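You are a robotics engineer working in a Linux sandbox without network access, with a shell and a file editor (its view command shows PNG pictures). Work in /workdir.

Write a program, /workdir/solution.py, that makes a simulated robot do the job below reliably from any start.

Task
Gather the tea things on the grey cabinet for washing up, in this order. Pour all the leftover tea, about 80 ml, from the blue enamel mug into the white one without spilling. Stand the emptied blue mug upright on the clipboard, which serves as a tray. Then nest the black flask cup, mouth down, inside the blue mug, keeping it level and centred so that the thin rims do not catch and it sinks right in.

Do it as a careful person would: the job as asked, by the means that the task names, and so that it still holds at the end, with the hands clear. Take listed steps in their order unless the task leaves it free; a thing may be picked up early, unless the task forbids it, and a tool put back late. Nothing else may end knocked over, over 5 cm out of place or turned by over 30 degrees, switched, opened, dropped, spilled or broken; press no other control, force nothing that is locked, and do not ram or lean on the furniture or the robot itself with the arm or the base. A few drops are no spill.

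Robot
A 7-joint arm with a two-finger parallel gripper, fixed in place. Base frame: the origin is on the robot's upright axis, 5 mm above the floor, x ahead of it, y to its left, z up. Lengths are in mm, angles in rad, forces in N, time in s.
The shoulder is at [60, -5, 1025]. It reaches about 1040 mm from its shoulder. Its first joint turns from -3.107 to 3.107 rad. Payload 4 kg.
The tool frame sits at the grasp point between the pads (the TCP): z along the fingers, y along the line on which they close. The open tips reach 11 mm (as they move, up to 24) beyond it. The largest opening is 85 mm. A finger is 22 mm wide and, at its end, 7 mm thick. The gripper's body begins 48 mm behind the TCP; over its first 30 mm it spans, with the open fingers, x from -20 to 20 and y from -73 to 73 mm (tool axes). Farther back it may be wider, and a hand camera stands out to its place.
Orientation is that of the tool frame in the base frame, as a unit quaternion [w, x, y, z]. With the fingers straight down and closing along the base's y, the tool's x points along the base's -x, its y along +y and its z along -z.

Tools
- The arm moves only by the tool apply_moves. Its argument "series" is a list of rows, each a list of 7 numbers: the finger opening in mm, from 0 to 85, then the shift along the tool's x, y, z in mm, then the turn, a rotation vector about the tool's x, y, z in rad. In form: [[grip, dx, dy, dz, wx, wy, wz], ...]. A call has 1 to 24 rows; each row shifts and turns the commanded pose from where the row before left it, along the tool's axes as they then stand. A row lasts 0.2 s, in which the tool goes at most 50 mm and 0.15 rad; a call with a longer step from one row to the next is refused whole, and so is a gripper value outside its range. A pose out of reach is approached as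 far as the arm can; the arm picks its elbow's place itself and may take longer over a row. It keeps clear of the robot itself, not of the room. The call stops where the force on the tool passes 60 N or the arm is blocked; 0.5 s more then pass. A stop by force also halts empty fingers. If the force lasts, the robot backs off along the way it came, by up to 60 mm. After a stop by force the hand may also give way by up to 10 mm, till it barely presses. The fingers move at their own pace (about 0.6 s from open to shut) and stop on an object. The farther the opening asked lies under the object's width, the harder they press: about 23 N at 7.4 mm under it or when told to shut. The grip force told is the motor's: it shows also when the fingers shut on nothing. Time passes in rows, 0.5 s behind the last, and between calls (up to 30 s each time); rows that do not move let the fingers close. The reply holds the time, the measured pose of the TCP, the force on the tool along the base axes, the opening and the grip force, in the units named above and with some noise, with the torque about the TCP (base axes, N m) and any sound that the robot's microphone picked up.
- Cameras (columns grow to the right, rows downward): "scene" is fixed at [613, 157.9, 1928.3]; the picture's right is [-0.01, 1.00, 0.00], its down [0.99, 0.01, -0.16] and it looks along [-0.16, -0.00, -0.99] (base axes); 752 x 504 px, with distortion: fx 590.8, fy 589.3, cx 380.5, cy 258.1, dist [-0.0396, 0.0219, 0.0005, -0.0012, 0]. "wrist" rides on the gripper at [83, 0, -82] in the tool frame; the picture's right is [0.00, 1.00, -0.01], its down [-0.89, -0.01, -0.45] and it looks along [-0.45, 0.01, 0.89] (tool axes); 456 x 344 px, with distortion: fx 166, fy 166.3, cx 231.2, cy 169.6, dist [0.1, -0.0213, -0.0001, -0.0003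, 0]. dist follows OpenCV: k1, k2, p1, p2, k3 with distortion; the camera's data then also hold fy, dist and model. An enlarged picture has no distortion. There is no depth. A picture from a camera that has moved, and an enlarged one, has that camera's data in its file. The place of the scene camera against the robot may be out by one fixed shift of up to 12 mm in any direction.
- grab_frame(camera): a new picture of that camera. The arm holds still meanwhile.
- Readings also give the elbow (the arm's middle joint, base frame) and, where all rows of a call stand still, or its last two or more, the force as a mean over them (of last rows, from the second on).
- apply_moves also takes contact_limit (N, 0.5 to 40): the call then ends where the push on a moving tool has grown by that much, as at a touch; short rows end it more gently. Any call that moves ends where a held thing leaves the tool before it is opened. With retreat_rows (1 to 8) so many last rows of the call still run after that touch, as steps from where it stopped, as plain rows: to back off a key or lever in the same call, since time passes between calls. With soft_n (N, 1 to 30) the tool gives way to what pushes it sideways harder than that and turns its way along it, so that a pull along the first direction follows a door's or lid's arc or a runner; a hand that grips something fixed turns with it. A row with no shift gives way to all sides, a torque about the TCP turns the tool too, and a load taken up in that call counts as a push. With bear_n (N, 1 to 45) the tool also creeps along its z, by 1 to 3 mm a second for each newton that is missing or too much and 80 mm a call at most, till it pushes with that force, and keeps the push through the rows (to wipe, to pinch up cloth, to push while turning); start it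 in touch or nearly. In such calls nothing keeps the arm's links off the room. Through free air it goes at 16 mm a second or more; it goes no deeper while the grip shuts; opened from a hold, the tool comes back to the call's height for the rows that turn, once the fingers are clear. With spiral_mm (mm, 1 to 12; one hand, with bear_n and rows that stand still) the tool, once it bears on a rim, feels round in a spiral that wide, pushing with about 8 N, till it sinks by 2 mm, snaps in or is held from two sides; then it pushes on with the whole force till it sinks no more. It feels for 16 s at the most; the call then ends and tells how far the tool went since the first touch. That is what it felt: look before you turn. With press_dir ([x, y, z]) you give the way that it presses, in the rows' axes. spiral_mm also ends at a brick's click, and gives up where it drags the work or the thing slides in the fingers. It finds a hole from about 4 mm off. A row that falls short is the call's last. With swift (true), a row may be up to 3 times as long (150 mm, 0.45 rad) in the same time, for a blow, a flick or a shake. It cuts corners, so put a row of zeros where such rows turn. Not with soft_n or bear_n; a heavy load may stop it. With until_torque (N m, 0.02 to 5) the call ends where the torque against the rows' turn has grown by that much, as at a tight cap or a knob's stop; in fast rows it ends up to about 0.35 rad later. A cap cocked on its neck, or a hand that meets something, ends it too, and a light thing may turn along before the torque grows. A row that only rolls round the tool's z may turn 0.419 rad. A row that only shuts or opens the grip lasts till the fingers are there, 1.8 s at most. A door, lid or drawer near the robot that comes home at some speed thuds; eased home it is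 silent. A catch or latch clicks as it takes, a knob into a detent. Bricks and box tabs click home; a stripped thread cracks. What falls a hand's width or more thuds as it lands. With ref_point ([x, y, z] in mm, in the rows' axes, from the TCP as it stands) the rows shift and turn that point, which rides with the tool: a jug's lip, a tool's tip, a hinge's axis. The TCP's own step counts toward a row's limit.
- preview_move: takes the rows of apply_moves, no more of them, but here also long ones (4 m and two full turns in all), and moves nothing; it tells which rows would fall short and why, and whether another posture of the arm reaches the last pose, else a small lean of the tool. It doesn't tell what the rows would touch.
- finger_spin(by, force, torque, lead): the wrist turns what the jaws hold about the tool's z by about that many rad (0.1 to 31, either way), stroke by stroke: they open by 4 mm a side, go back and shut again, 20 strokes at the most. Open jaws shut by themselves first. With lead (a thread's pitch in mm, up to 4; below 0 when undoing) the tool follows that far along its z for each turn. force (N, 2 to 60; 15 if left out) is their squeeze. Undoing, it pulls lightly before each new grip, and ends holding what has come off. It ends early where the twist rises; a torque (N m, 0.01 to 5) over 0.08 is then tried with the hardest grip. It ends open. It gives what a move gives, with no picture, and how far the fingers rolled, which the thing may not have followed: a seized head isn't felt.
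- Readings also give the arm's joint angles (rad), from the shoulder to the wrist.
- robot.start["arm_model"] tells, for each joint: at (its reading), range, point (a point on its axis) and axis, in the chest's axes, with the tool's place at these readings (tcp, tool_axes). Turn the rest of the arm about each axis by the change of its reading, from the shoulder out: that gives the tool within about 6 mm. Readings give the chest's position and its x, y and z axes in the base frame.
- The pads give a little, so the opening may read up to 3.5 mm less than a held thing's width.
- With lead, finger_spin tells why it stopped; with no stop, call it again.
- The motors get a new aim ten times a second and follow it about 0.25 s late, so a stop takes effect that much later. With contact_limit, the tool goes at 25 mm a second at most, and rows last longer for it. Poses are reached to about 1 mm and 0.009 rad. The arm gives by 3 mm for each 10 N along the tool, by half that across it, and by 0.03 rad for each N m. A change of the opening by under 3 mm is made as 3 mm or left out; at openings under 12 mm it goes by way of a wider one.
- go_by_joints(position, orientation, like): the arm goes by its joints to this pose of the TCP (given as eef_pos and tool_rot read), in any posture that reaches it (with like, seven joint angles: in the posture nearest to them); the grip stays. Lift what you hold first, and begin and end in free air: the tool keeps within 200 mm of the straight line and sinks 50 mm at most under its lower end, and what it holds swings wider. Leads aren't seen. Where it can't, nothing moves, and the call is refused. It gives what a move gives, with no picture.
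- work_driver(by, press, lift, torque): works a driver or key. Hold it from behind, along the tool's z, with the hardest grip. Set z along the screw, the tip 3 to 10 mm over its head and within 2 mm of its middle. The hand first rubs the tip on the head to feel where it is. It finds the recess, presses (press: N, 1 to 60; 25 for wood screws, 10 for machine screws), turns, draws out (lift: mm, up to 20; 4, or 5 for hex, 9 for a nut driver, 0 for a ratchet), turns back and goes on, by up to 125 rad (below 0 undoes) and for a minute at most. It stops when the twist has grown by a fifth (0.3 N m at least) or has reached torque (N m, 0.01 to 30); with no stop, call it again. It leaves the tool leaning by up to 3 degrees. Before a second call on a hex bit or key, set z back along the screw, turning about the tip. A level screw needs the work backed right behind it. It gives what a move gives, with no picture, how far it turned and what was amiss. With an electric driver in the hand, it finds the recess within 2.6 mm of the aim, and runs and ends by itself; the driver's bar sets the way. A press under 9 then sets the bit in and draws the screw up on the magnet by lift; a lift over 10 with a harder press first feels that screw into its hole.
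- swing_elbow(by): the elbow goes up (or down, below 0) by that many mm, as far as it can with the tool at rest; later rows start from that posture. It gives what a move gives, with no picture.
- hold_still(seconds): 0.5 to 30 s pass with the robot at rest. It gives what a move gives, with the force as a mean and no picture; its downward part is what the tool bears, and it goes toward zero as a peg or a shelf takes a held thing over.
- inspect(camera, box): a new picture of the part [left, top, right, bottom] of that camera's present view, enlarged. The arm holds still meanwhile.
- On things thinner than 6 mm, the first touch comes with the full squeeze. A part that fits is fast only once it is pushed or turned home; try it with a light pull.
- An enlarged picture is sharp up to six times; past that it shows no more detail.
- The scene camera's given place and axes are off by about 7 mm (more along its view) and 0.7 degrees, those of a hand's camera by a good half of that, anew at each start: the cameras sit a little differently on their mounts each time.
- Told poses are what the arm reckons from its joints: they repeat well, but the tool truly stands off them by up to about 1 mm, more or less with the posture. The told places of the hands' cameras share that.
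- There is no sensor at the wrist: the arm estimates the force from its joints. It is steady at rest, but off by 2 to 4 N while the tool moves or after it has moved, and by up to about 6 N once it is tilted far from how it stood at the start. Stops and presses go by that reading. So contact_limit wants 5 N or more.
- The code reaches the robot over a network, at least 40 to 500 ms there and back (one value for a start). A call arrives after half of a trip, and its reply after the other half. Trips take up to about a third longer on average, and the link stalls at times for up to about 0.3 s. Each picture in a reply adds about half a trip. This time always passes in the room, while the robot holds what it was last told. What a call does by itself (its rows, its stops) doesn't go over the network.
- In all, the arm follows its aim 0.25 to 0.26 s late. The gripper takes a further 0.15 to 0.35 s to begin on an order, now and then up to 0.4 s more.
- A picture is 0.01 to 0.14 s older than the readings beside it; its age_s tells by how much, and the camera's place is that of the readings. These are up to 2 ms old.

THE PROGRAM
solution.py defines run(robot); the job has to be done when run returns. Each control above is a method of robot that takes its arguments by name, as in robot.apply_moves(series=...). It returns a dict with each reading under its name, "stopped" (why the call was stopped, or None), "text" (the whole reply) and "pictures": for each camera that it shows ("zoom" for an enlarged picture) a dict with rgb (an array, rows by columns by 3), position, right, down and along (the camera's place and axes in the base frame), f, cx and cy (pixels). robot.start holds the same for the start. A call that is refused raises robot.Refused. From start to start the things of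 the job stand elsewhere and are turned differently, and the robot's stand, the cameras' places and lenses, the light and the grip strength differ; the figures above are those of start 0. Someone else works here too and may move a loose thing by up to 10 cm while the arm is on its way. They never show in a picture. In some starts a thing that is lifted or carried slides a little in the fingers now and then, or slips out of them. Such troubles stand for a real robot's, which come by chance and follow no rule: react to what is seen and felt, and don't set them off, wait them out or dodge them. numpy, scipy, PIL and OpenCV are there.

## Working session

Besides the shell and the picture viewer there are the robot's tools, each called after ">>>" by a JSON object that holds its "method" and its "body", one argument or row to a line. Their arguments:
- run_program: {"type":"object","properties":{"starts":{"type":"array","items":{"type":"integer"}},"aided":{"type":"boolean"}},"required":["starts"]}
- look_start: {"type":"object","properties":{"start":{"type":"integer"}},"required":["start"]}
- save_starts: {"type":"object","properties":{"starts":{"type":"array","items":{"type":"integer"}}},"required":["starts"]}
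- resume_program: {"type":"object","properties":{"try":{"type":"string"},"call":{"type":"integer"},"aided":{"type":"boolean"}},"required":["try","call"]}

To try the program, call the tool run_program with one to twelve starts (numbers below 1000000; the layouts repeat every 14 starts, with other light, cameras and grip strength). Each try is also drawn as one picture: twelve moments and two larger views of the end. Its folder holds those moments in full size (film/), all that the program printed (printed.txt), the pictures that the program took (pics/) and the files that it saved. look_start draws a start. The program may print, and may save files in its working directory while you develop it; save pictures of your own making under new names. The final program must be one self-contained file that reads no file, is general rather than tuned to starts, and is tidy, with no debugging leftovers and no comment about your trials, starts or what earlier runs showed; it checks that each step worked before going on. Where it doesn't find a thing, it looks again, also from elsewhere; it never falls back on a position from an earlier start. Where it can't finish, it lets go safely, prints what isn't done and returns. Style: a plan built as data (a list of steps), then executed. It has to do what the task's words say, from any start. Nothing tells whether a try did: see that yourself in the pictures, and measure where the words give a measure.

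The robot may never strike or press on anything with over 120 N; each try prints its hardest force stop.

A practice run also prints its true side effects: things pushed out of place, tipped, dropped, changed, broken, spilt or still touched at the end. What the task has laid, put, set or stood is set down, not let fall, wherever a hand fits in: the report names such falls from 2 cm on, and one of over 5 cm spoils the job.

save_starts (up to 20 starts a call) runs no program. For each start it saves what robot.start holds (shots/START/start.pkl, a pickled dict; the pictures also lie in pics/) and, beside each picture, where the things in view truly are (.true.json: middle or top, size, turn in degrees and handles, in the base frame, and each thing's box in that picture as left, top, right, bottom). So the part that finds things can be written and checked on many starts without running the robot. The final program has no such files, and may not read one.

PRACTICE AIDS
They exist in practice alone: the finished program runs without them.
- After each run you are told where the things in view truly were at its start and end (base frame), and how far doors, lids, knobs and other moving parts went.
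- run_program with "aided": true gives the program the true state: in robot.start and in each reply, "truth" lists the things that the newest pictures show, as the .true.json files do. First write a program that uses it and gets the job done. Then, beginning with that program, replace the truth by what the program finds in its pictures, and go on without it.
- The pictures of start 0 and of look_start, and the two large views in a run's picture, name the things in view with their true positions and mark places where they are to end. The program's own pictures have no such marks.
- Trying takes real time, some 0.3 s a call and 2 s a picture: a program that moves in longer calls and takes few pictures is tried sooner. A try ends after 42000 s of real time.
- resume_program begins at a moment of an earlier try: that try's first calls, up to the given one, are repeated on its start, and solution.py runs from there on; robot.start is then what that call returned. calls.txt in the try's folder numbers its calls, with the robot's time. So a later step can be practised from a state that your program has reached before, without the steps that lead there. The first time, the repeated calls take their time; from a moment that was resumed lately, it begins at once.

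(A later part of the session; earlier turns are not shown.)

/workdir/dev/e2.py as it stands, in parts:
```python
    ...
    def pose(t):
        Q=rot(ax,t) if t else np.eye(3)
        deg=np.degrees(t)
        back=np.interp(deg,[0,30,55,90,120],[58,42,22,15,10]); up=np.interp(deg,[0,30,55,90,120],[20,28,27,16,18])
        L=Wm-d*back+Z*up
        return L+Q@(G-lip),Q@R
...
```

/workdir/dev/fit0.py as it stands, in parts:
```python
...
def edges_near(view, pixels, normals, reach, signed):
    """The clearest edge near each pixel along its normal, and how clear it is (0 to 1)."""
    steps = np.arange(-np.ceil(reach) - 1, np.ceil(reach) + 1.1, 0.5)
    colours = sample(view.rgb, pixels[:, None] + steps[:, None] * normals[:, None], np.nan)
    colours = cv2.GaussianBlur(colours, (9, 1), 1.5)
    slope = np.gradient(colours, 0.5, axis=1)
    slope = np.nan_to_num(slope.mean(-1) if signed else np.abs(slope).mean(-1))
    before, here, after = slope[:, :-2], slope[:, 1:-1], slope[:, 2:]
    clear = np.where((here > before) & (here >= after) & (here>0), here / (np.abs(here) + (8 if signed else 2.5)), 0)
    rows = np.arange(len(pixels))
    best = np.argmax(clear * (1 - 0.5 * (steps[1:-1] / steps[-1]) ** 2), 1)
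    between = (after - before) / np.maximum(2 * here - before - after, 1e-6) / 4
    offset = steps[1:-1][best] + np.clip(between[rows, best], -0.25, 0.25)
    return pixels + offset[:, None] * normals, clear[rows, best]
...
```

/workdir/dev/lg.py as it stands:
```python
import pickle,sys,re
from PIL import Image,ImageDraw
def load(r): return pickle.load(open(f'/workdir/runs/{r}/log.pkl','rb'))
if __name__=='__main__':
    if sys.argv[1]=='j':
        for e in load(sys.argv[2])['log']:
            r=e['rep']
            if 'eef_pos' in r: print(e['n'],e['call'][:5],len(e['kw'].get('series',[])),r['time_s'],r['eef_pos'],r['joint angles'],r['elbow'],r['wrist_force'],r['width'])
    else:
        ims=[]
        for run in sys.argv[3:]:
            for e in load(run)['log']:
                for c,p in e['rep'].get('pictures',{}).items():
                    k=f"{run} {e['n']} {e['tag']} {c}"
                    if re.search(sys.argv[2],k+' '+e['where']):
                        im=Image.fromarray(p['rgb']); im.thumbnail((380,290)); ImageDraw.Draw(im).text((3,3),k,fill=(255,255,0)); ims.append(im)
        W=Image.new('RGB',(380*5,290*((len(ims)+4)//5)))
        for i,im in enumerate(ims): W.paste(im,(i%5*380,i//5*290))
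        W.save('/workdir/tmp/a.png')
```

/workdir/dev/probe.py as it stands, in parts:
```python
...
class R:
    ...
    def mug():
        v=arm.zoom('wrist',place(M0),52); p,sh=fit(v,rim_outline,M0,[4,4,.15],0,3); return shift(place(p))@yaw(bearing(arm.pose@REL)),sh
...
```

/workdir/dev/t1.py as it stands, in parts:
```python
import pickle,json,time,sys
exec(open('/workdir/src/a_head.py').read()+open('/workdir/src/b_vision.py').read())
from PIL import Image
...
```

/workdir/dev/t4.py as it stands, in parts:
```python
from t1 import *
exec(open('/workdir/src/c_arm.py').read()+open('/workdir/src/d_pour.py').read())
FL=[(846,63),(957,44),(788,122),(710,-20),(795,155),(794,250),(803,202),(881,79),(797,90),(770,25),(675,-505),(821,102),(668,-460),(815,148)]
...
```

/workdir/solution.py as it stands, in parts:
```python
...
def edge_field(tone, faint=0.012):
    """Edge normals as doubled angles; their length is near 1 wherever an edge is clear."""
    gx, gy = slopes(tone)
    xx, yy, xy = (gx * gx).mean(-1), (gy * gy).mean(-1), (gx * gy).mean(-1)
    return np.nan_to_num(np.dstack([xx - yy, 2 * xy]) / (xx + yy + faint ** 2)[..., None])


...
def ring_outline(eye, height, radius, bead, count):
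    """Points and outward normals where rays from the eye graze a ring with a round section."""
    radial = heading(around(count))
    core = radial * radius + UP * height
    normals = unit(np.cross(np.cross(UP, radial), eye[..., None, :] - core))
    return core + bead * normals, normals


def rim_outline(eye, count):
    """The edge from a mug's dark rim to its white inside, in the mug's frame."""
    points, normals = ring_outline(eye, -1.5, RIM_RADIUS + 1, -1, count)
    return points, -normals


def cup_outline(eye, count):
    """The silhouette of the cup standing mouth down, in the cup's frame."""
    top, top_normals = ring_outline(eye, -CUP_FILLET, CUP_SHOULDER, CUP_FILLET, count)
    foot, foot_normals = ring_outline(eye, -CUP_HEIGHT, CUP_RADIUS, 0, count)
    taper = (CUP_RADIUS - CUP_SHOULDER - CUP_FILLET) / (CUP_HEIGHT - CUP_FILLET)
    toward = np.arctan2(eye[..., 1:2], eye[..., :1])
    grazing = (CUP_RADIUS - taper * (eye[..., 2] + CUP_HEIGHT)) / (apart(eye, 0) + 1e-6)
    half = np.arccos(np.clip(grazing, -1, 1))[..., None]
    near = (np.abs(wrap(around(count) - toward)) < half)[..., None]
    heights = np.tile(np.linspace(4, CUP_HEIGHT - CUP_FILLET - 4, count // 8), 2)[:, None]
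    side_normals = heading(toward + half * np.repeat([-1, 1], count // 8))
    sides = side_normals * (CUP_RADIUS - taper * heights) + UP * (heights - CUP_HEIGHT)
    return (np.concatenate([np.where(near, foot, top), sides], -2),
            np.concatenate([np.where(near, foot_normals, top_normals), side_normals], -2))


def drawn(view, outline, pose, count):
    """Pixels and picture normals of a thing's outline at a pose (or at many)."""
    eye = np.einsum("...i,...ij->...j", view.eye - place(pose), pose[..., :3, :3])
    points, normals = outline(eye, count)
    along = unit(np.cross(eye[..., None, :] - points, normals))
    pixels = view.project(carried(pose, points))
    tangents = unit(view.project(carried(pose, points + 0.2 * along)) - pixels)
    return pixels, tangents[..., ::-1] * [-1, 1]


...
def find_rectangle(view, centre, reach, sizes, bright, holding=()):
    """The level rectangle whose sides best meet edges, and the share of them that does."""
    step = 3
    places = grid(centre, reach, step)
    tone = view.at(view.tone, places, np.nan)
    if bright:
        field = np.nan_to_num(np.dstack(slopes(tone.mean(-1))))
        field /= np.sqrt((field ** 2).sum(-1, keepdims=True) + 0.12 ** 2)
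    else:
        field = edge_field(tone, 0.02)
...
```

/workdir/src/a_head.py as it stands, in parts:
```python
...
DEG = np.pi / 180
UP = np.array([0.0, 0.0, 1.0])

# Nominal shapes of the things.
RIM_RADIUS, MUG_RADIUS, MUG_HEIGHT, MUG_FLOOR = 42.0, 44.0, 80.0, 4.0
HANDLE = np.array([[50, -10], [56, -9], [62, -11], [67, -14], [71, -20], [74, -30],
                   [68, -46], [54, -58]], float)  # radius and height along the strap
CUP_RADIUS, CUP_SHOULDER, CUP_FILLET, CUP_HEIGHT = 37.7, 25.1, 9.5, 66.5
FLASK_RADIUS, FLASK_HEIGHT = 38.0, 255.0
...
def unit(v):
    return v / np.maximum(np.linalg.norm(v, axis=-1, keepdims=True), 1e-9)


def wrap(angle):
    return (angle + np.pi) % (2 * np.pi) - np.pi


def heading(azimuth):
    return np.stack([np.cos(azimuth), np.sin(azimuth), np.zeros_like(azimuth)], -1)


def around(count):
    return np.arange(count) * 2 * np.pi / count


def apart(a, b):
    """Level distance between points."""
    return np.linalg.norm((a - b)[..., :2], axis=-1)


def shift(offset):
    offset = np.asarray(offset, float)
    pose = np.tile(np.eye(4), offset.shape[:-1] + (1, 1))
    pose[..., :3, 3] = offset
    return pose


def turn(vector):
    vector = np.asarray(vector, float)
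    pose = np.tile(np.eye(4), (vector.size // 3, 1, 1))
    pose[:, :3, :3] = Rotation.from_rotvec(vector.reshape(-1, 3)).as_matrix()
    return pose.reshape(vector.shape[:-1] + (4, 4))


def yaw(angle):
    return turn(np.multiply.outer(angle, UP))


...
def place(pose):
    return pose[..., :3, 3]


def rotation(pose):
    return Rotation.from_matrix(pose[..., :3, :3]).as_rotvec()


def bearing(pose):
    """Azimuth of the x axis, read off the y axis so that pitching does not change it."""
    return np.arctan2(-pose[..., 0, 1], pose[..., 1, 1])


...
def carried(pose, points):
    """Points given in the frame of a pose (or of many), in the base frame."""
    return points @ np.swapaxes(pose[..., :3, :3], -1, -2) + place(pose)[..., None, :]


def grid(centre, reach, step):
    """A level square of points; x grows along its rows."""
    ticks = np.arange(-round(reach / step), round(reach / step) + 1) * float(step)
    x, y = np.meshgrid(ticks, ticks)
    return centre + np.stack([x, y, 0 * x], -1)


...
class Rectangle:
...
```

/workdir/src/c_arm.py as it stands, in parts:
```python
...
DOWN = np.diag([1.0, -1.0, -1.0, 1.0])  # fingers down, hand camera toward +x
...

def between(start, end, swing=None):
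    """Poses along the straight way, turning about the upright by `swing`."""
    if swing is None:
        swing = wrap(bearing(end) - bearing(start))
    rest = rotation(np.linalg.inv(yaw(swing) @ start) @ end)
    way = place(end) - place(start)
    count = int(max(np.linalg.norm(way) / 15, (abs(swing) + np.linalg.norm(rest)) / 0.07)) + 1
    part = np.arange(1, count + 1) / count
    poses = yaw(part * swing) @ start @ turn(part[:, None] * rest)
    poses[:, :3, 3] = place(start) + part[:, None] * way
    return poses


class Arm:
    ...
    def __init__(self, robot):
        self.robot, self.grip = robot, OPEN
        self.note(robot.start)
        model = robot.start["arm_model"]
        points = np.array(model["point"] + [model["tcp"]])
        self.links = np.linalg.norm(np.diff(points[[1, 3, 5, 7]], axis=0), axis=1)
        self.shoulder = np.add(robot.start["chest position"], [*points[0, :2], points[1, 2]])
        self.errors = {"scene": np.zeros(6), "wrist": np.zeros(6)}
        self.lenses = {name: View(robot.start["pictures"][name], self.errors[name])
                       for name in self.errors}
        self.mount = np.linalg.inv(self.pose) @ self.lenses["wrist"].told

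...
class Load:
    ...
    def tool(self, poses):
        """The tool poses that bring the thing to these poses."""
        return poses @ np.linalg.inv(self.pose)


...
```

```bash
cd /workdir && cat > src/b_vision.py <<'E'
# ---------------------------------------------------------------- pictures

class View:
    """A picture with its camera.

    `error` is the shift and turn of the camera on its mount. `blinds` are point sets whose hulls
    stand in the way; the picture holds NaN there.
    """

    def __init__(self, picture, error, blinds=()):
        self.rgb = picture["rgb"].astype(np.float32)
        self.size = np.array(self.rgb.shape[1::-1])
        self.told = shift(picture["position"])
        self.told[:3, :3] = np.column_stack([picture[k] for k in ("right", "down", "along")])
        self.focal = np.array([picture["f"], picture.get("fy", picture["f"])])
        self.centre = np.array([picture["cx"], picture["cy"]])
        self.distortion = picture.get("dist", np.zeros(5))
        self.correct(error)
        for points in blinds:
            pixels = self.project(points)
            pixels = pixels[pixels[:, 0] > UNSEEN].astype(np.int32)
            if len(pixels):
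                cv2.fillConvexPoly(self.rgb, cv2.convexHull(pixels), (np.nan,) * 3)
        self.tone = np.log(cv2.GaussianBlur(self.rgb, (5, 5), 0.8) + 25)
        self.light = self.tone.mean(-1)
        self.blue = self.tone[..., 2] - self.tone[..., 0]

    def correct(self, error):
        self.pose = self.told @ shift(error[:3]) @ turn(error[3:])
        self.eye = place(self.pose)

    def project(self, points):
        x, y, z = np.moveaxis((points - self.eye) @ self.pose[:3, :3], -1, 0)
        x, y = x / np.maximum(z, 1), y / np.maximum(z, 1)
        k1, k2, p1, p2, k3 = self.distortion
        r2 = x * x + y * y
        gain = 1 + r2 * (k1 + r2 * (k2 + r2 * k3))
        bent = np.stack([x * gain + 2 * p1 * x * y + p2 * (r2 + 2 * x * x),
                         y * gain + 2 * p2 * x * y + p1 * (r2 + 2 * y * y)], -1)
        return np.where(((z > 1) & (r2 < 4))[..., None], bent * self.focal + self.centre, UNSEEN)

    def sees(self, points):
        pixels = self.project(points)
        return np.all((pixels >= 1) & (pixels <= self.size - 2), -1)

    def scale(self, points):
        """Pixels per mm at these points."""
        return self.focal[0] / np.median(np.linalg.norm(points - self.eye, axis=-1))

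    def at(self, image, points, outside=np.nan):
        return sample(image, self.project(points), outside)


def sample(image, pixels, outside=np.nan):
    count = pixels.size // 2
    table = np.resize(pixels.astype(np.float32), (count // 1024 + 1, 1024, 2))
    values = cv2.remap(image, table, None, cv2.INTER_LINEAR, borderValue=(outside,) * 4)
    return values.reshape(-1, *image.shape[2:])[:count].reshape(pixels.shape[:-1] + image.shape[2:])


def slopes(image):
    return [np.nan_to_num(cv2.Sobel(image, cv2.CV_32F, *order, scale=1 / 8))
            for order in ((1, 0), (0, 1))]


def edge_field(tone, faint):
    """Edge normals as doubled angles; their length is near 1 wherever an edge is clear."""
    gx, gy = slopes(tone)
    xx, yy, xy = (gx * gx).mean(-1), (gy * gy).mean(-1), (gx * gy).mean(-1)
    return np.dstack([xx - yy, 2 * xy]) / (xx + yy + faint ** 2)[..., None]


def rise_field(light, faint):
    """Edge normals toward the lighter side; their length is near 1 wherever an edge is clear."""
    rise = np.dstack(slopes(light))
    return rise / np.sqrt((rise ** 2).sum(-1, keepdims=True) + faint ** 2)


# ---------------------------------------------------------------- round things in pictures

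def ring_outline(eye, height, radius, bead, count):
    """Points and outward normals where rays from the eye graze a ring with a round section."""
    radial = heading(around(count))
    core = radial * radius + UP * height
    normals = unit(np.cross(np.cross(UP, radial), eye[..., None, :] - core))
    return core + bead * normals, normals


def rim_outline(eye, count):
    """The edge from a mug's dark rim to its white inside, in the mug's frame."""
    points, normals = ring_outline(eye, -1.5, RIM_RADIUS + 1, -1, count)
    return points, -normals


def cup_top_outline(eye, count):
    """The outline of the cup's closed end, in the cup's frame."""
    return ring_outline(eye, -CUP_FILLET, CUP_SHOULDER, CUP_FILLET, count)


def cup_outline(eye, count):
    """The silhouette of the cup standing mouth down, in the cup's frame."""
    top, top_normals = cup_top_outline(eye, count)
    foot, foot_normals = ring_outline(eye, -CUP_HEIGHT, CUP_RADIUS, 0, count)
    taper = (CUP_RADIUS - CUP_SHOULDER - CUP_FILLET) / (CUP_HEIGHT - CUP_FILLET)
    toward = np.arctan2(eye[..., 1:2], eye[..., :1])
    grazing = (CUP_RADIUS - taper * (eye[..., 2] + CUP_HEIGHT)) / (apart(eye, 0) + 1e-6)
    half = np.arccos(np.clip(grazing, -1, 1))[..., None]
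    near = (np.abs(wrap(around(count) - toward)) < half)[..., None]
    heights = np.tile(np.linspace(4, CUP_HEIGHT - CUP_FILLET - 4, count // 8), 2)[:, None]
    side_normals = heading(toward + half * np.repeat([-1, 1], count // 8))
    sides = side_normals * (CUP_RADIUS - taper * heights) + UP * (heights - CUP_HEIGHT)
    return (np.concatenate([np.where(near, foot, top), sides], -2),
            np.concatenate([np.where(near, foot_normals, top_normals), side_normals], -2))


def drawn(view, outline, pose, count):
    """Pixels and picture normals of a thing's outline at a pose (or at many)."""
    eye = np.einsum("...i,...ij->...j", view.eye - place(pose), pose[..., :3, :3])
    points, normals = outline(eye, count)
    along = unit(np.cross(eye[..., None, :] - points, normals))
    pixels = view.project(carried(pose, points))
    tangents = unit(view.project(carried(pose, points + 0.2 * along)) - pixels)
    return pixels, tangents[..., ::-1] * [-1, 1]


def match(view, outline, poses, step):
    """How well the outline meets edges at each of many poses that lie `step` apart."""
    pixels, normals = drawn(view, outline, poses, 32)
    scale = view.scale(place(poses))
    if outline is rim_outline and scale > 1:  # the rim is wide enough to tell its edges apart
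        field = rise_field(view.light, 0.15)
    else:
        nx, ny = np.moveaxis(normals, -1, 0)
        field, normals = edge_field(view.tone, 0.012), np.dstack([nx * nx - ny * ny, 2 * nx * ny])
    field = cv2.GaussianBlur(field, (0, 0), max(0.3, 0.35 * step * scale))
    return (sample(field, pixels, 0) * normals).sum(-1).mean(-1)


def likely_places(view, outline, places, step, count):
    """The few of many places at which an upright thing's outline meets edges best."""
    score = np.concatenate([match(view, outline, shift(part), step)
                            for part in np.array_split(places, len(places) // 10000 + 1)])
    best = []
    for _ in range(count):
        best.append(places[score.argmax()])
        score[apart(places, best[-1]) < 45] = -1
    return best


def edges_near(view, pixels, normals, span, signed):
    """The clearest edge near each pixel along its normal, and how clear it is (0 to 1)."""
    steps = np.arange(-np.ceil(span) - 1, np.ceil(span) + 1.1, 0.5)
    colours = sample(view.rgb, pixels[:, None] + steps[:, None] * normals[:, None])
    colours = cv2.GaussianBlur(colours, (9, 1), 1.5)
    slope = np.gradient(colours, 0.5, axis=1)
    slope = np.nan_to_num((slope if signed else np.abs(slope)).mean(-1))
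    before, here, after = slope[:, :-2], slope[:, 1:-1], slope[:, 2:]
    faint = (colours.mean(-1)[:, 1:-1] + 25) * (0.07 if signed else 0.022)
    peaks = here > np.maximum(np.maximum(before, after), 0)
    clear = np.where(peaks, here / (np.abs(here) + faint), 0)
    offsets = steps[1:-1] + (after - before) / np.maximum(2 * here - before - after, 1e-3) / 4
    best = np.arange(len(pixels)), np.argmax(clear * (2 - (steps[1:-1] / steps[-1]) ** 2), 1)
    return pixels + (offsets * peaks)[best][:, None] * normals, clear[best]


def fit(view, outline, pose, spread):
    """The pose nearby at which the outline lies on edges, and the share of it in view that does.

    `spread` tells how far the given pose may be off, along and about its own axes.
    """
    def moved(change):
        return pose @ shift((change * spread)[:3]) @ turn((change * spread)[3:])

    def misses(change):
        return ((drawn(view, outline, moved(change), 96)[0] - edges) * normals).sum(-1)

    def costs(change):
        miss = 4 * misses(change) / span
        return np.r_[clear * np.sign(miss) * np.sqrt(np.log1p(miss ** 2)), change]

    change = np.zeros(6)
    for span in np.maximum(np.array([2.5, 2, 1.5, 1, 0.8]) * view.scale(place(pose)), 1.5):
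        pixels, normals = drawn(view, outline, moved(change), 96)
        edges, clear = edges_near(view, pixels, normals, span, outline is rim_outline)
        change = least_squares(costs, change, max_nfev=12).x
    met = (np.abs(misses(change)) < 0.55 * span) & (clear > 0.35)
    shown = np.isfinite(sample(view.light, pixels))
    return moved(change), met.mean() / max(shown.mean(), 0.6)


def measure(view, outline, pose, reach, rise, tilts=0.0):
    """Fit a thing that may be off a pose by `reach` sideways, `rise` in height and `tilts`."""
    step = max(1.0, reach / 16)
    heights = np.linspace(-rise, rise, 2 * int(rise / 3) + 1) * (rise >= 3)
    poses = pose @ shift(np.reshape([grid(h * UP, reach, step) for h in heights], (-1, 3)))
    best = poses[match(view, outline, poses, step).argmax()]
    return fit(view, outline, best, np.array([3, 3, min(rise, 3), tilts, tilts, 0]))


def find_handle(view, image, pose):
    """The azimuth at which a strap beside a mug stands out most in an image, and by how much."""
    azimuths = around(180)
    radial = heading(azimuths)[:, None]
    strap = place(pose) + radial * HANDLE[1:5, :1] + UP * HANDLE[1:5, 1:]
    across = [view.at(image, strap + k * np.cross(UP, radial)) for k in (-13, -3, 0, 3, 13)]
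    ridge = np.nan_to_num(np.mean(across[1:4], 0) - np.fmax(across[0], across[4])).mean(-1)
    return azimuths[ridge.argmax()], ridge.max()


# ---------------------------------------------------------------- other things in pictures

def find_flask(views, places):
    """The foot of the tall blue flask among places, from wide pictures that show parts of it."""
    score = np.zeros(len(places))
    for view in views:
        blue = np.clip((view.blue - np.nanmedian(view.blue) - 0.4) / 0.1, -1, 1)
        toward = unit((view.eye - places) * [1, 1, 0])
        aside = np.cross(UP, toward)
        for angle in (-55 * DEG, 0, 55 * DEG):
            outward = np.cos(angle) * toward + np.sin(angle) * aside
            score -= np.nan_to_num(1 + view.at(blue, places + (FLASK_RADIUS + 6) * outward))
            for height in range(20, 200, 25):
                score += np.nan_to_num(view.at(blue, places + FLASK_RADIUS * outward + height * UP))
    return places[score.argmax()] if score.max() > 2.5 else None


def find_rectangle(view, centre, reach, sizes, bright, holding=()):
    """The level rectangle whose sides best meet edges, and the share of them that does."""
    step = 3
    places = grid(centre, reach, step)
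    tone = view.at(view.tone, places)
    field = rise_field(tone.mean(-1), 0.12) if bright else edge_field(tone, 0.02)
    middle, ticks = len(places) // 2, places[0, :, 0] - centre[0]
    best, best_score = None, -np.inf
    for degrees in np.arange(0, 180, 1.0):
        matrix = cv2.getRotationMatrix2D((middle, middle), degrees, 1)
        turned = cv2.warpAffine(field, matrix, field.shape[:2])
        frame = shift(centre) @ yaw(degrees * DEG)
        if bright:
            across, along = np.moveaxis(turned @ frame[:2, :2].astype(np.float32), -1, 0)
        else:
            across = turned @ heading(2 * degrees * DEG)[:2].astype(np.float32)
            across, along = np.maximum(across, 0) ** 3, np.maximum(-across, 0) ** 3
        for size in sizes:
            w, h = np.round(size / step / 2).astype(int)
            a, b = cv2.blur(across, (1, 2 * h + 1)), cv2.blur(along, (2 * w + 1, 1))
            far = np.roll(a, -w, 1) + np.roll(b, -h, 0)
            score = (np.roll(a, w, 1) + np.roll(b, h, 0) + (-far if bright else far)) / 4
            allowed = np.abs(ticks)[:, None] < reach - size / 2
            for point in holding:
                allowed &= np.abs(ticks[:, None] - (point - centre) @ frame[:3, :2]) < size / 2 - 25
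            score *= np.outer(allowed[:, 1], allowed[:, 0])
            if score.max() > best_score:
                row, column = np.unravel_index(score.argmax(), score.shape)
                best = Rectangle(frame @ shift([ticks[column], ticks[row], 0]), size)
                best_score = score.max()
    return best, best_score


E
python3 - <<'E'
p='/workdir/src/a_head.py'; s=open(p).read()
s=s.replace("UP = np.array([0.0, 0.0, 1.0])\n","UP = np.array([0.0, 0.0, 1.0])\nUNSEEN = -1e4  # the pixel of a point that a camera cannot show\n")
open(p,'w').write(s)
p='/workdir/src/c_arm.py'; s=open(p).read()
s=s.replace('''def between(''','''def hand_hulls(opening):
    """Point sets in the tool frame whose hulls cover the hand as its own camera sees it."""
    half, tip = opening / 2, np.interp(opening, [0, 40, 69, 85], [25, 23, 17, 12])
    pad = [(half - 1, tip), (half + 10, tip), (half + 14, tip - 35), (half - 1, tip - 42)]
    link = [(half, tip - 36), (half + 24, tip - 30), (half + 32, -45), (half / 2, -45)]
    palm = [(0, -45), (60, -45), (0, -80), (60, -80)]
    return [np.array([[x, side * y, z] for y, z in part for x in (-thick, thick)])
            for part, thick in ((pad, 13), (link, 20), (palm, 22)) for side in (-1, 1)]


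def between(''')
open(p,'w').write(s)
E
cat > dev/v.py <<'E'
import pickle,json,time,sys,re
exec(''.join(open(f'/workdir/src/{f}.py').read() for f in('a_head','b_vision','c_arm','d_pour')))
from PIL import Image
from lg import load
np.set_printoptions(precision=2,suppress=True,linewidth=200); inv=np.linalg.inv
def axis(t):
    p=np.array(t['centre'])-14.5*heading(t['yaw']*DEG); p[2]=t['foot_top_z'][1]; return shift(p)@yaw(t['yaw']*DEG)
def toolof(s):
    t=shift(s['eef_pos']); t[:3,:3]=Rotation.from_quat(np.roll(s['tool_rot'],-1)).as_matrix(); return t
def views(L,pat,cam='zoom',err=np.zeros(6),mask=True):
    out=[]
    for e in L['log']:
        if re.fullmatch(pat,e['tag']) and cam in e['rep'].get('pictures',{}):
            s=e['state']; tool=toolof(s); w=e['kw']['camera']=='wrist'
            v=View(e['rep']['pictures'][cam],err*w,[carried(tool,h) for h in hand_hulls(s['width'])] if w and mask else ()); v.raw=e['rep']['pictures'][cam]['rgb']
            v.tool=tool; v.truth=e['rep'].get('truth'); v.tag=e['tag']; v.n=e['n']
            out.append(v)
    return out
def overlay(v,px=(),k=1):
    im=np.where(np.isnan(v.rgb),v.raw*.7+[60,0,60],v.raw).astype(np.uint8)
    im=cv2.resize(im,None,fx=k,fy=k,interpolation=cv2.INTER_CUBIC)
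    for p in px: cv2.circle(im,tuple(((p+.5)*k-.5).round().astype(int).tolist()),1,(255,0,0),-1)
    return im
def sheet(ims,n=4,name='a'):
    h=max(i.shape[0] for i in ims); w=max(i.shape[1] for i in ims)
    W=np.zeros((h*((len(ims)+n-1)//n),w*n,3),np.uint8)
    for i,im in enumerate(ims): W[i//n*h:i//n*h+im.shape[0],i%n*w:i%n*w+im.shape[1]]=im
    Image.fromarray(W).save(f'/workdir/tmp/{name}.png')
E
cat > dev/v1.py <<'E'
from v import *
ERR={1:[-.35,.33,-4.64,.02,0,.14],2:[-.79,2.05,-5.72,-.27,-.08,.12],3:[1.42,.04,1.16,-.02,.11,-.07],10:[2.64,-1.2,-5.5,-.57,.19,-.04]}
ims=[]
for k,e in ERR.items():
    err=np.array(e)*[1,1,1,DEG,DEG,DEG]; L=load(f'007_start{k}'); T=L['start']['truth']
    P={'blue mug':axis(T[0]),'white mug':axis(T[1]),'cup':shift([*T[3]['centre'][:2],T[3]['foot_top_z'][0]+66.4])}
    print(k)
    for v in views(L,'survey .*|look .*|pregrasp.*',err=err):
        n='cup' if 'cup' in v.tag else 'white mug' if 'white' in v.tag else 'blue mug'; sc='survey' in v.tag
        t=time.time(); p,sh=measure(v,cup_outline if n=='cup' else rim_outline,shift(place(P[n])+[5,-4,5]),40 if sc else 16,2 if sc else 12)
        p2,sh2=measure(v,cup_outline if n!='cup' else rim_outline,shift(place(P[n])+[5,-4,14 if n=='cup' else -14]),40 if sc else 16,2 if sc else 12)
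        h=[find_handle(v,im,p) for im in (v.blue,v.light)]
        print('  ',v.tag.ljust(17),place(p)-place(P[n]),'%.2f other %.2f'%(sh,sh2),*['(%4.0f %.2f)'%(wrap(a-bearing(P[n]))/DEG,s) for a,s in h],'t%.1f'%(time.time()-t))
    g=views(L,'pregrasp')[0].tool; rel=inv(shift(-60*UP)@g)@shift(place(P['blue mug']))@yaw(bearing(g@DOWN))
    for v in views(L,'held mug.*',err=err):
        p,sh=measure(v,rim_outline,v.tool@rel,16,15,.1); d=inv(v.tool@rel)@p
        print('  ',v.tag.ljust(17),place(d),rotation(d)/DEG,'%.2f'%sh)
        if v.tag in('held mug','held mug poured'): ims.append(overlay(v,drawn(v,rim_outline,p,64)[0]))
    ims+= [overlay(views(L,'look white mug','wrist',err)[0]),overlay(views(L,'pouring','wrist',err)[0])]
sheet(ims)
E
cd dev && python3 v1.py
```

```text
1
   survey blue mug   [-6.04 18.64 -4.65] 1.00 other 0.61 (  -1 0.69) (  -3 0.14) t0.3
   survey white mug  [-4.59 18.34 -4.93] 1.00 other 0.47 (  26 0.01) (  -2 0.40) t0.3
   survey cup        [-3.48 19.01 -3.89] 0.83 other 0.03 ( 164 0.01) (  -4 0.03) t0.3
   look white mug    [ 0.13  0.54 -0.16] 0.98 other 0.50 (  32 0.01) (  -2 0.31) t0.5
   look blue mug     [-0.32 -0.24 -0.35] 0.94 other 0.63 (   5 0.35) (  -3 0.10) t0.5
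   look blue mug     [-0.52 -0.16 -0.13] 0.95 other 0.88 (  -1 0.59) ( -93 0.10) t0.4
   look blue mug     [-0.62 -0.25 -0.02] 0.99 other 0.92 (  -1 0.58) (  -9 0.13) t0.4
   pregrasp          [-0.53 -0.22 -0.26] 1.03 other 0.82 (-103 0.01) ( -29 0.19) t0.5
   look cup          [ 0.17 -0.41 -0.95] 0.78 other 0.15 (-160 0.02) (  74 0.04) t0.5
   pregrasp cup      [ 0.52 -1.11  0.58] 0.91 other 0.11 (-156 0.02) (  58 0.07) t0.5
   held mug          [ 0.5   1.03 -1.98] [-3.94 -0.54  0.  ] 0.92
   held mug begin    [ 1.55  2.61 -5.88] [-1.52  2.78 -0.  ] 0.87
   held mug brink    [ 2.57  2.1  -6.03] [-0.77  2.33 -0.  ] 0.90
   held mug poured   [ -0.45  10.97 -11.56] [-9.15  1.84  0.  ] 0.47
   held mug over     [ 2.    2.45 -5.03] [-1.65  2.45  0.  ] 0.85
2
   survey blue mug   [7.64 3.66 5.98] 0.51 other 0.55 (   0 0.52) (  -2 0.09) t0.3
   survey white mug  [3.18 5.8  4.88] 0.58 other 0.46 ( -20 0.02) (   0 0.63) t0.3
   survey cup        [3.06 3.08 2.68] 0.57 other 0.12 (  94 0.01) (  96 0.03) t0.3
   look white mug    [ 0.76 -0.39 -0.92] 0.94 other 0.47 ( -36 0.01) (   2 0.53) t0.5
   look blue mug     [-0.48 -0.14 -0.7 ] 0.97 other 0.75 (   0 0.45) (  -4 0.06) t0.4
   look blue mug     [-0.55  0.02 -0.58] 0.94 other 0.78 (   4 0.28) (-134 0.10) t0.4
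   look blue mug     [-0.52 -0.02 -0.38] 0.93 other 0.94 (  -2 0.51) (  -4 0.11) t0.4
   pregrasp          [-0.25 -0.13  0.24] 0.99 other 0.85 (-152 0.04) (-130 0.21) t0.4
   look cup          [ 0.49 -1.05 -0.27] 0.82 other 0.15 (  28 0.02) ( -60 0.05) t0.5
   pregrasp cup      [ 0.22 -1.19 -0.59] 0.86 other 0.12 (  22 0.03) ( -60 0.09) t0.5
   held mug          [ 2.45 -1.41 -7.07] [1.85 1.11 0.  ] 0.89
   held mug begin    [ 3.53 -1.74 -7.66] [ 0.86  3.24 -0.  ] 0.92
   held mug brink    [ 3.98 -2.17 -6.52] [1.74 3.44 0.  ] 0.94
   held mug poured   [ 3.55 -1.96 -6.89] [ 2.15  1.13 -0.  ] 0.94
   held mug over     [ 1.07 -2.1  -8.88] [ 0.92 -6.76 -0.  ] 0.92
3
   survey blue mug   [ 2.3  11.37 -5.7 ] 1.00 other 0.65 (   0 0.47) ( -70 0.05) t0.3
   survey white mug  [ 3.28 10.32 -6.29] 1.00 other 0.52 (  40 0.04) (   0 0.54) t0.3
   survey cup        [ 7.19 14.86  1.57] 0.57 other 0.06 (-170 0.03) (-110 0.04) t0.3
   look white mug    [ 0.3   0.82 -0.36] 1.00 other 0.51 (  82 0.08) (   2 0.46) t0.5
   look blue mug     [ 0.1   0.43 -0.35] 1.00 other 0.47 (   4 0.46) (   2 0.13) t0.4
   look blue mug     [0.44 0.3  0.12] 0.97 other 0.63 (   0 0.41) ( -48 0.07) t0.4
   look blue mug     [ 0.46  0.18 -0.06] 0.95 other 0.97 (   2 0.40) (   2 0.09) t0.4
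   pregrasp          [ 0.39  0.29 -0.  ] 1.01 other 0.72 (   2 0.49) (   6 0.06) t0.5
   look cup          [ 0.59  1.22 -0.25] 0.90 other 0.10 (-110 0.01) (  22 0.04) t0.4
   pregrasp cup      [ 0.6   1.12 -0.07] 0.88 other 0.09 (-114 0.01) (-154 0.03) t0.4
   held mug          [ 2.68  2.34 -5.6 ] [-1.82  2.36  0.  ] 0.92
   held mug begin    [ 2.94  2.12 -5.26] [-2.28  2.5   0.  ] 0.92
   held mug brink    [ 2.01  2.03 -6.14] [-2.05  1.79 -0.  ] 0.89
   held mug poured   [ 0.26  0.43 -2.55] [-3.09 -2.09  0.  ] 1.00
   held mug over     [ 3.2   2.09 -5.75] [-1.6   2.24 -0.  ] 0.90
10
   survey blue mug   [  8.29 -12.06  -9.64] 1.00 other 0.52 (  -1 0.64) (  57 0.05) t0.3
   survey white mug  [ 11.28 -13.8  -11.3 ] 1.00 other 0.54 ( -10 0.05) (  -2 0.40) t0.3
   survey cup        [ 9.32 -7.14  2.4 ] 0.62 other 0.07 ( -36 0.01) ( 130 0.07) t0.3
   look white mug    [-0.12  0.29 -0.65] 0.98 other 0.36 ( -14 0.03) (  -2 0.42) t0.5
   look blue mug     [-0.44 -0.07 -0.61] 0.97 other 0.55 (  -1 0.46) (  23 0.04) t0.5
   look blue mug     [-0.72 -0.07 -0.23] 0.95 other 0.79 (  -1 0.68) (  -9 0.29) t0.4
   look blue mug     [-0.46 -0.02 -0.55] 0.97 other 0.76 (  -1 0.69) (-101 0.05) t0.4
   pregrasp          [-0.62 -0.03 -0.42] 1.01 other 0.81 ( -31 0.04) ( -51 0.05) t0.5
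   look cup          [-0.43 -0.67  0.81] 0.82 other 0.18 ( -46 0.05) (  36 0.11) t0.5
   pregrasp cup      [-0.18  0.37 -0.28] 0.86 other 0.16 ( -46 0.05) (  18 0.37) t0.5
   held mug          [ 2.19  4.13 -4.86] [-2.52  2.18 -0.  ] 0.90
   held mug begin    [ 0.85  4.52 -4.34] [-3.23 -1.01  0.  ] 0.90
   held mug brink    [ 0.72  4.52 -5.64] [-2.56 -1.43  0.  ] 0.90
   held mug poured   [ -0.99  13.15 -11.64] [-8.31 -0.33  0.  ] 0.45
   held mug over     [ 0.64  5.38 -5.35] [-3.24 -3.03 -0.  ] 0.97
```

View /workdir/tmp/a.png

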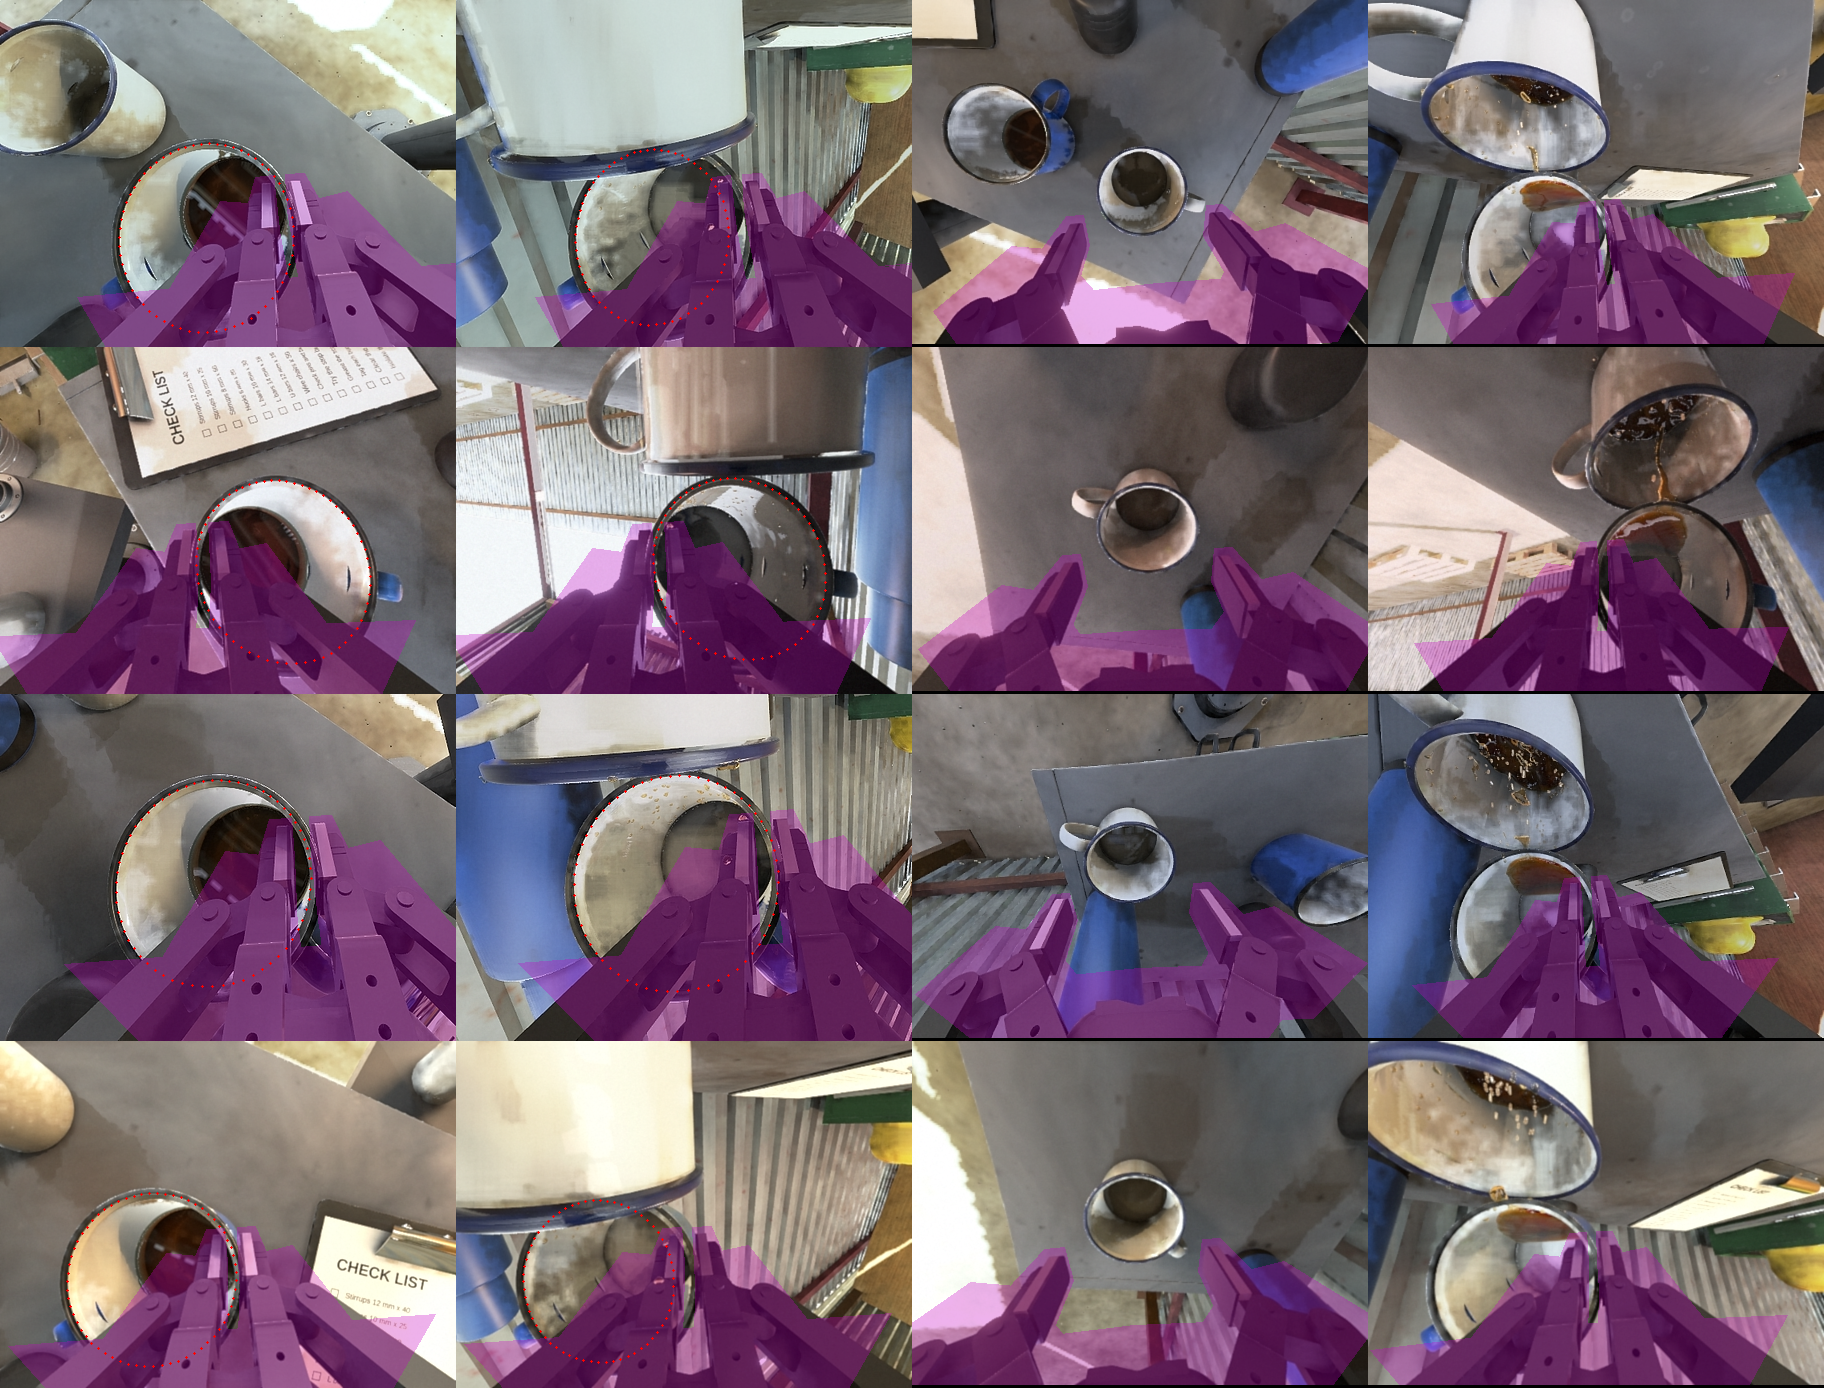

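```bash
cd /workdir && python3 - <<'E'
p='/workdir/src/c_arm.py'; s=open(p).read()
a=s.index("    half, tip = opening / 2"); b=s.index("def between(")
s=s[:a]+'''    half, tip = opening / 2, np.interp(opening, [0, 40, 69, 85], [25, 23, 17, 12])
    pad = [(half, tip), (half + 9, tip), (half + 12, tip - 45), (half, tip - 45)]
    link = [(half + 3, tip - 42), (half + 29, tip - 46), (half / 3 + 62, -85), (10, -85)]
    palm = [(0, -75), (40, -75), (0, -95), (40, -95)]
    return [np.array([[x, side * y, z] for y, z in part for x in (-thick, 0, thick)])
            for part, thick in ((pad, 12), (link, 14), (palm, 30)) for side in (-1, 1)]


'''+s[b:]
open(p,'w').write(s)
p='/workdir/src/b_vision.py'; s=open(p).read()
s=s.replace('''    heights = np.linspace(-rise, rise, 2 * int(rise / 3) + 1) * (rise >= 3)
''','''    storey = step * np.linalg.norm(view.eye - place(pose)) / 50  # changes the outline by a step
    heights = np.arange(-int(rise / storey), int(rise / storey) + 1) * storey
''').replace("np.array([3, 3, min(rise, 3), tilts, tilts, 0])","np.array([3, 3, min(rise, storey), tilts, tilts, 0])")
open(p,'w').write(s)
E
cd dev && sed -i 's/2 if sc else 12/35 if sc else 12/' v1.py && python3 v1.py | grep -v 'look\|pregrasp'
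```

```text
1
   survey blue mug   [-6.22 18.54 -5.91] 1.00 other 0.62 (  -1 0.69) (  -3 0.15) t0.3
   survey white mug  [-4.63 18.12 -6.21] 1.00 other 0.49 (  26 0.01) (  -2 0.40) t0.3
   survey cup        [-3.65 19.16 -8.12] 0.79 other 0.08 ( 164 0.01) (  -4 0.03) t0.3
   held mug          [ 0.45  1.01 -1.86] [-4.06 -0.66 -0.  ] 0.72
   held mug begin    [ 1.68  2.91 -5.75] [-2.24  3.38  0.  ] 0.68
   held mug brink    [ 2.65  2.36 -5.54] [-1.87  2.9  -0.  ] 0.66
   held mug poured   [ 0.01  6.78 -9.58] [-4.52  1.3  -0.  ] 0.45
   held mug over     [ 2.31  2.9  -5.5 ] [-1.9   3.48  0.  ] 0.63
2
   survey blue mug   [  7.73  10.51 -25.59] 1.00 other 0.56 (  -2 0.68) (  -6 0.14) t0.3
   survey white mug  [ 10.4   11.32 -24.  ] 0.97 other 0.47 ( -18 0.02) (   0 0.59) t0.3
   survey cup        [ 11.05  14.8  -30.45] 0.84 other 0.14 (  94 0.01) (  96 0.04) t0.3
   held mug          [ 2.96 -2.05 -7.47] [ 2.59  2.3  -0.  ] 0.71
   held mug begin    [ 3.23 -1.98 -7.06] [ 2.08  2.83 -0.  ] 0.74
   held mug brink    [ 1.01 -0.66 -2.27] [ 4.18 -2.11  0.  ] 0.83
   held mug poured   [ 3.25 -2.18 -6.04] [ 3.61  0.9  -0.  ] 0.77
   held mug over     [ 1.   -2.19 -8.43] [ 1.68 -6.56 -0.  ] 0.80
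3
   survey blue mug   [ 2.22 11.27 -6.95] 1.00 other 0.62 (   0 0.48) ( -70 0.05) t0.3
   survey white mug  [ 3.36  9.91 -7.8 ] 1.00 other 0.48 (  40 0.04) (   0 0.53) t0.3
   survey cup        [  8.48  14.37 -16.21] 0.63 other 0.06 (-170 0.02) (-108 0.05) t0.3
   held mug          [ 2.63  2.34 -5.45] [-2.    2.33 -0.  ] 0.72
   held mug begin    [ 2.88  2.09 -5.2 ] [-2.3   2.39  0.  ] 0.72
   held mug brink    [ 1.96  1.77 -6.01] [-1.78  1.67 -0.  ] 0.71
   held mug poured   [ 2.23  2.34 -5.53] [-2.51  1.97  0.  ] 0.73
   held mug over     [ 3.14  2.1  -5.59] [-1.81  2.15  0.  ] 0.75
10
   survey blue mug   [  8.1  -12.24 -11.54] 1.00 other 0.53 (  -1 0.64) (  57 0.05) t0.3
   survey white mug  [ 10.97 -14.5  -13.57] 1.00 other 0.53 ( -10 0.05) (  -2 0.40) t0.3
   survey cup        [10.07 -9.06 -7.08] 0.63 other 0.08 ( -36 0.01) ( 130 0.07) t0.3
   held mug          [ 2.18  4.15 -4.53] [-2.97  2.25  0.  ] 0.64
   held mug begin    [ 0.84  4.52 -4.13] [-3.5  -0.96  0.  ] 0.64
   held mug brink    [ 0.72  4.53 -5.45] [-2.81 -1.33  0.  ] 0.64
   held mug poured   [-1.46 11.6  -9.74] [-8.25 -1.55  0.  ] 0.36
   held mug over     [ 0.65  5.38 -5.26] [-3.36 -2.94 -0.  ] 0.68
```

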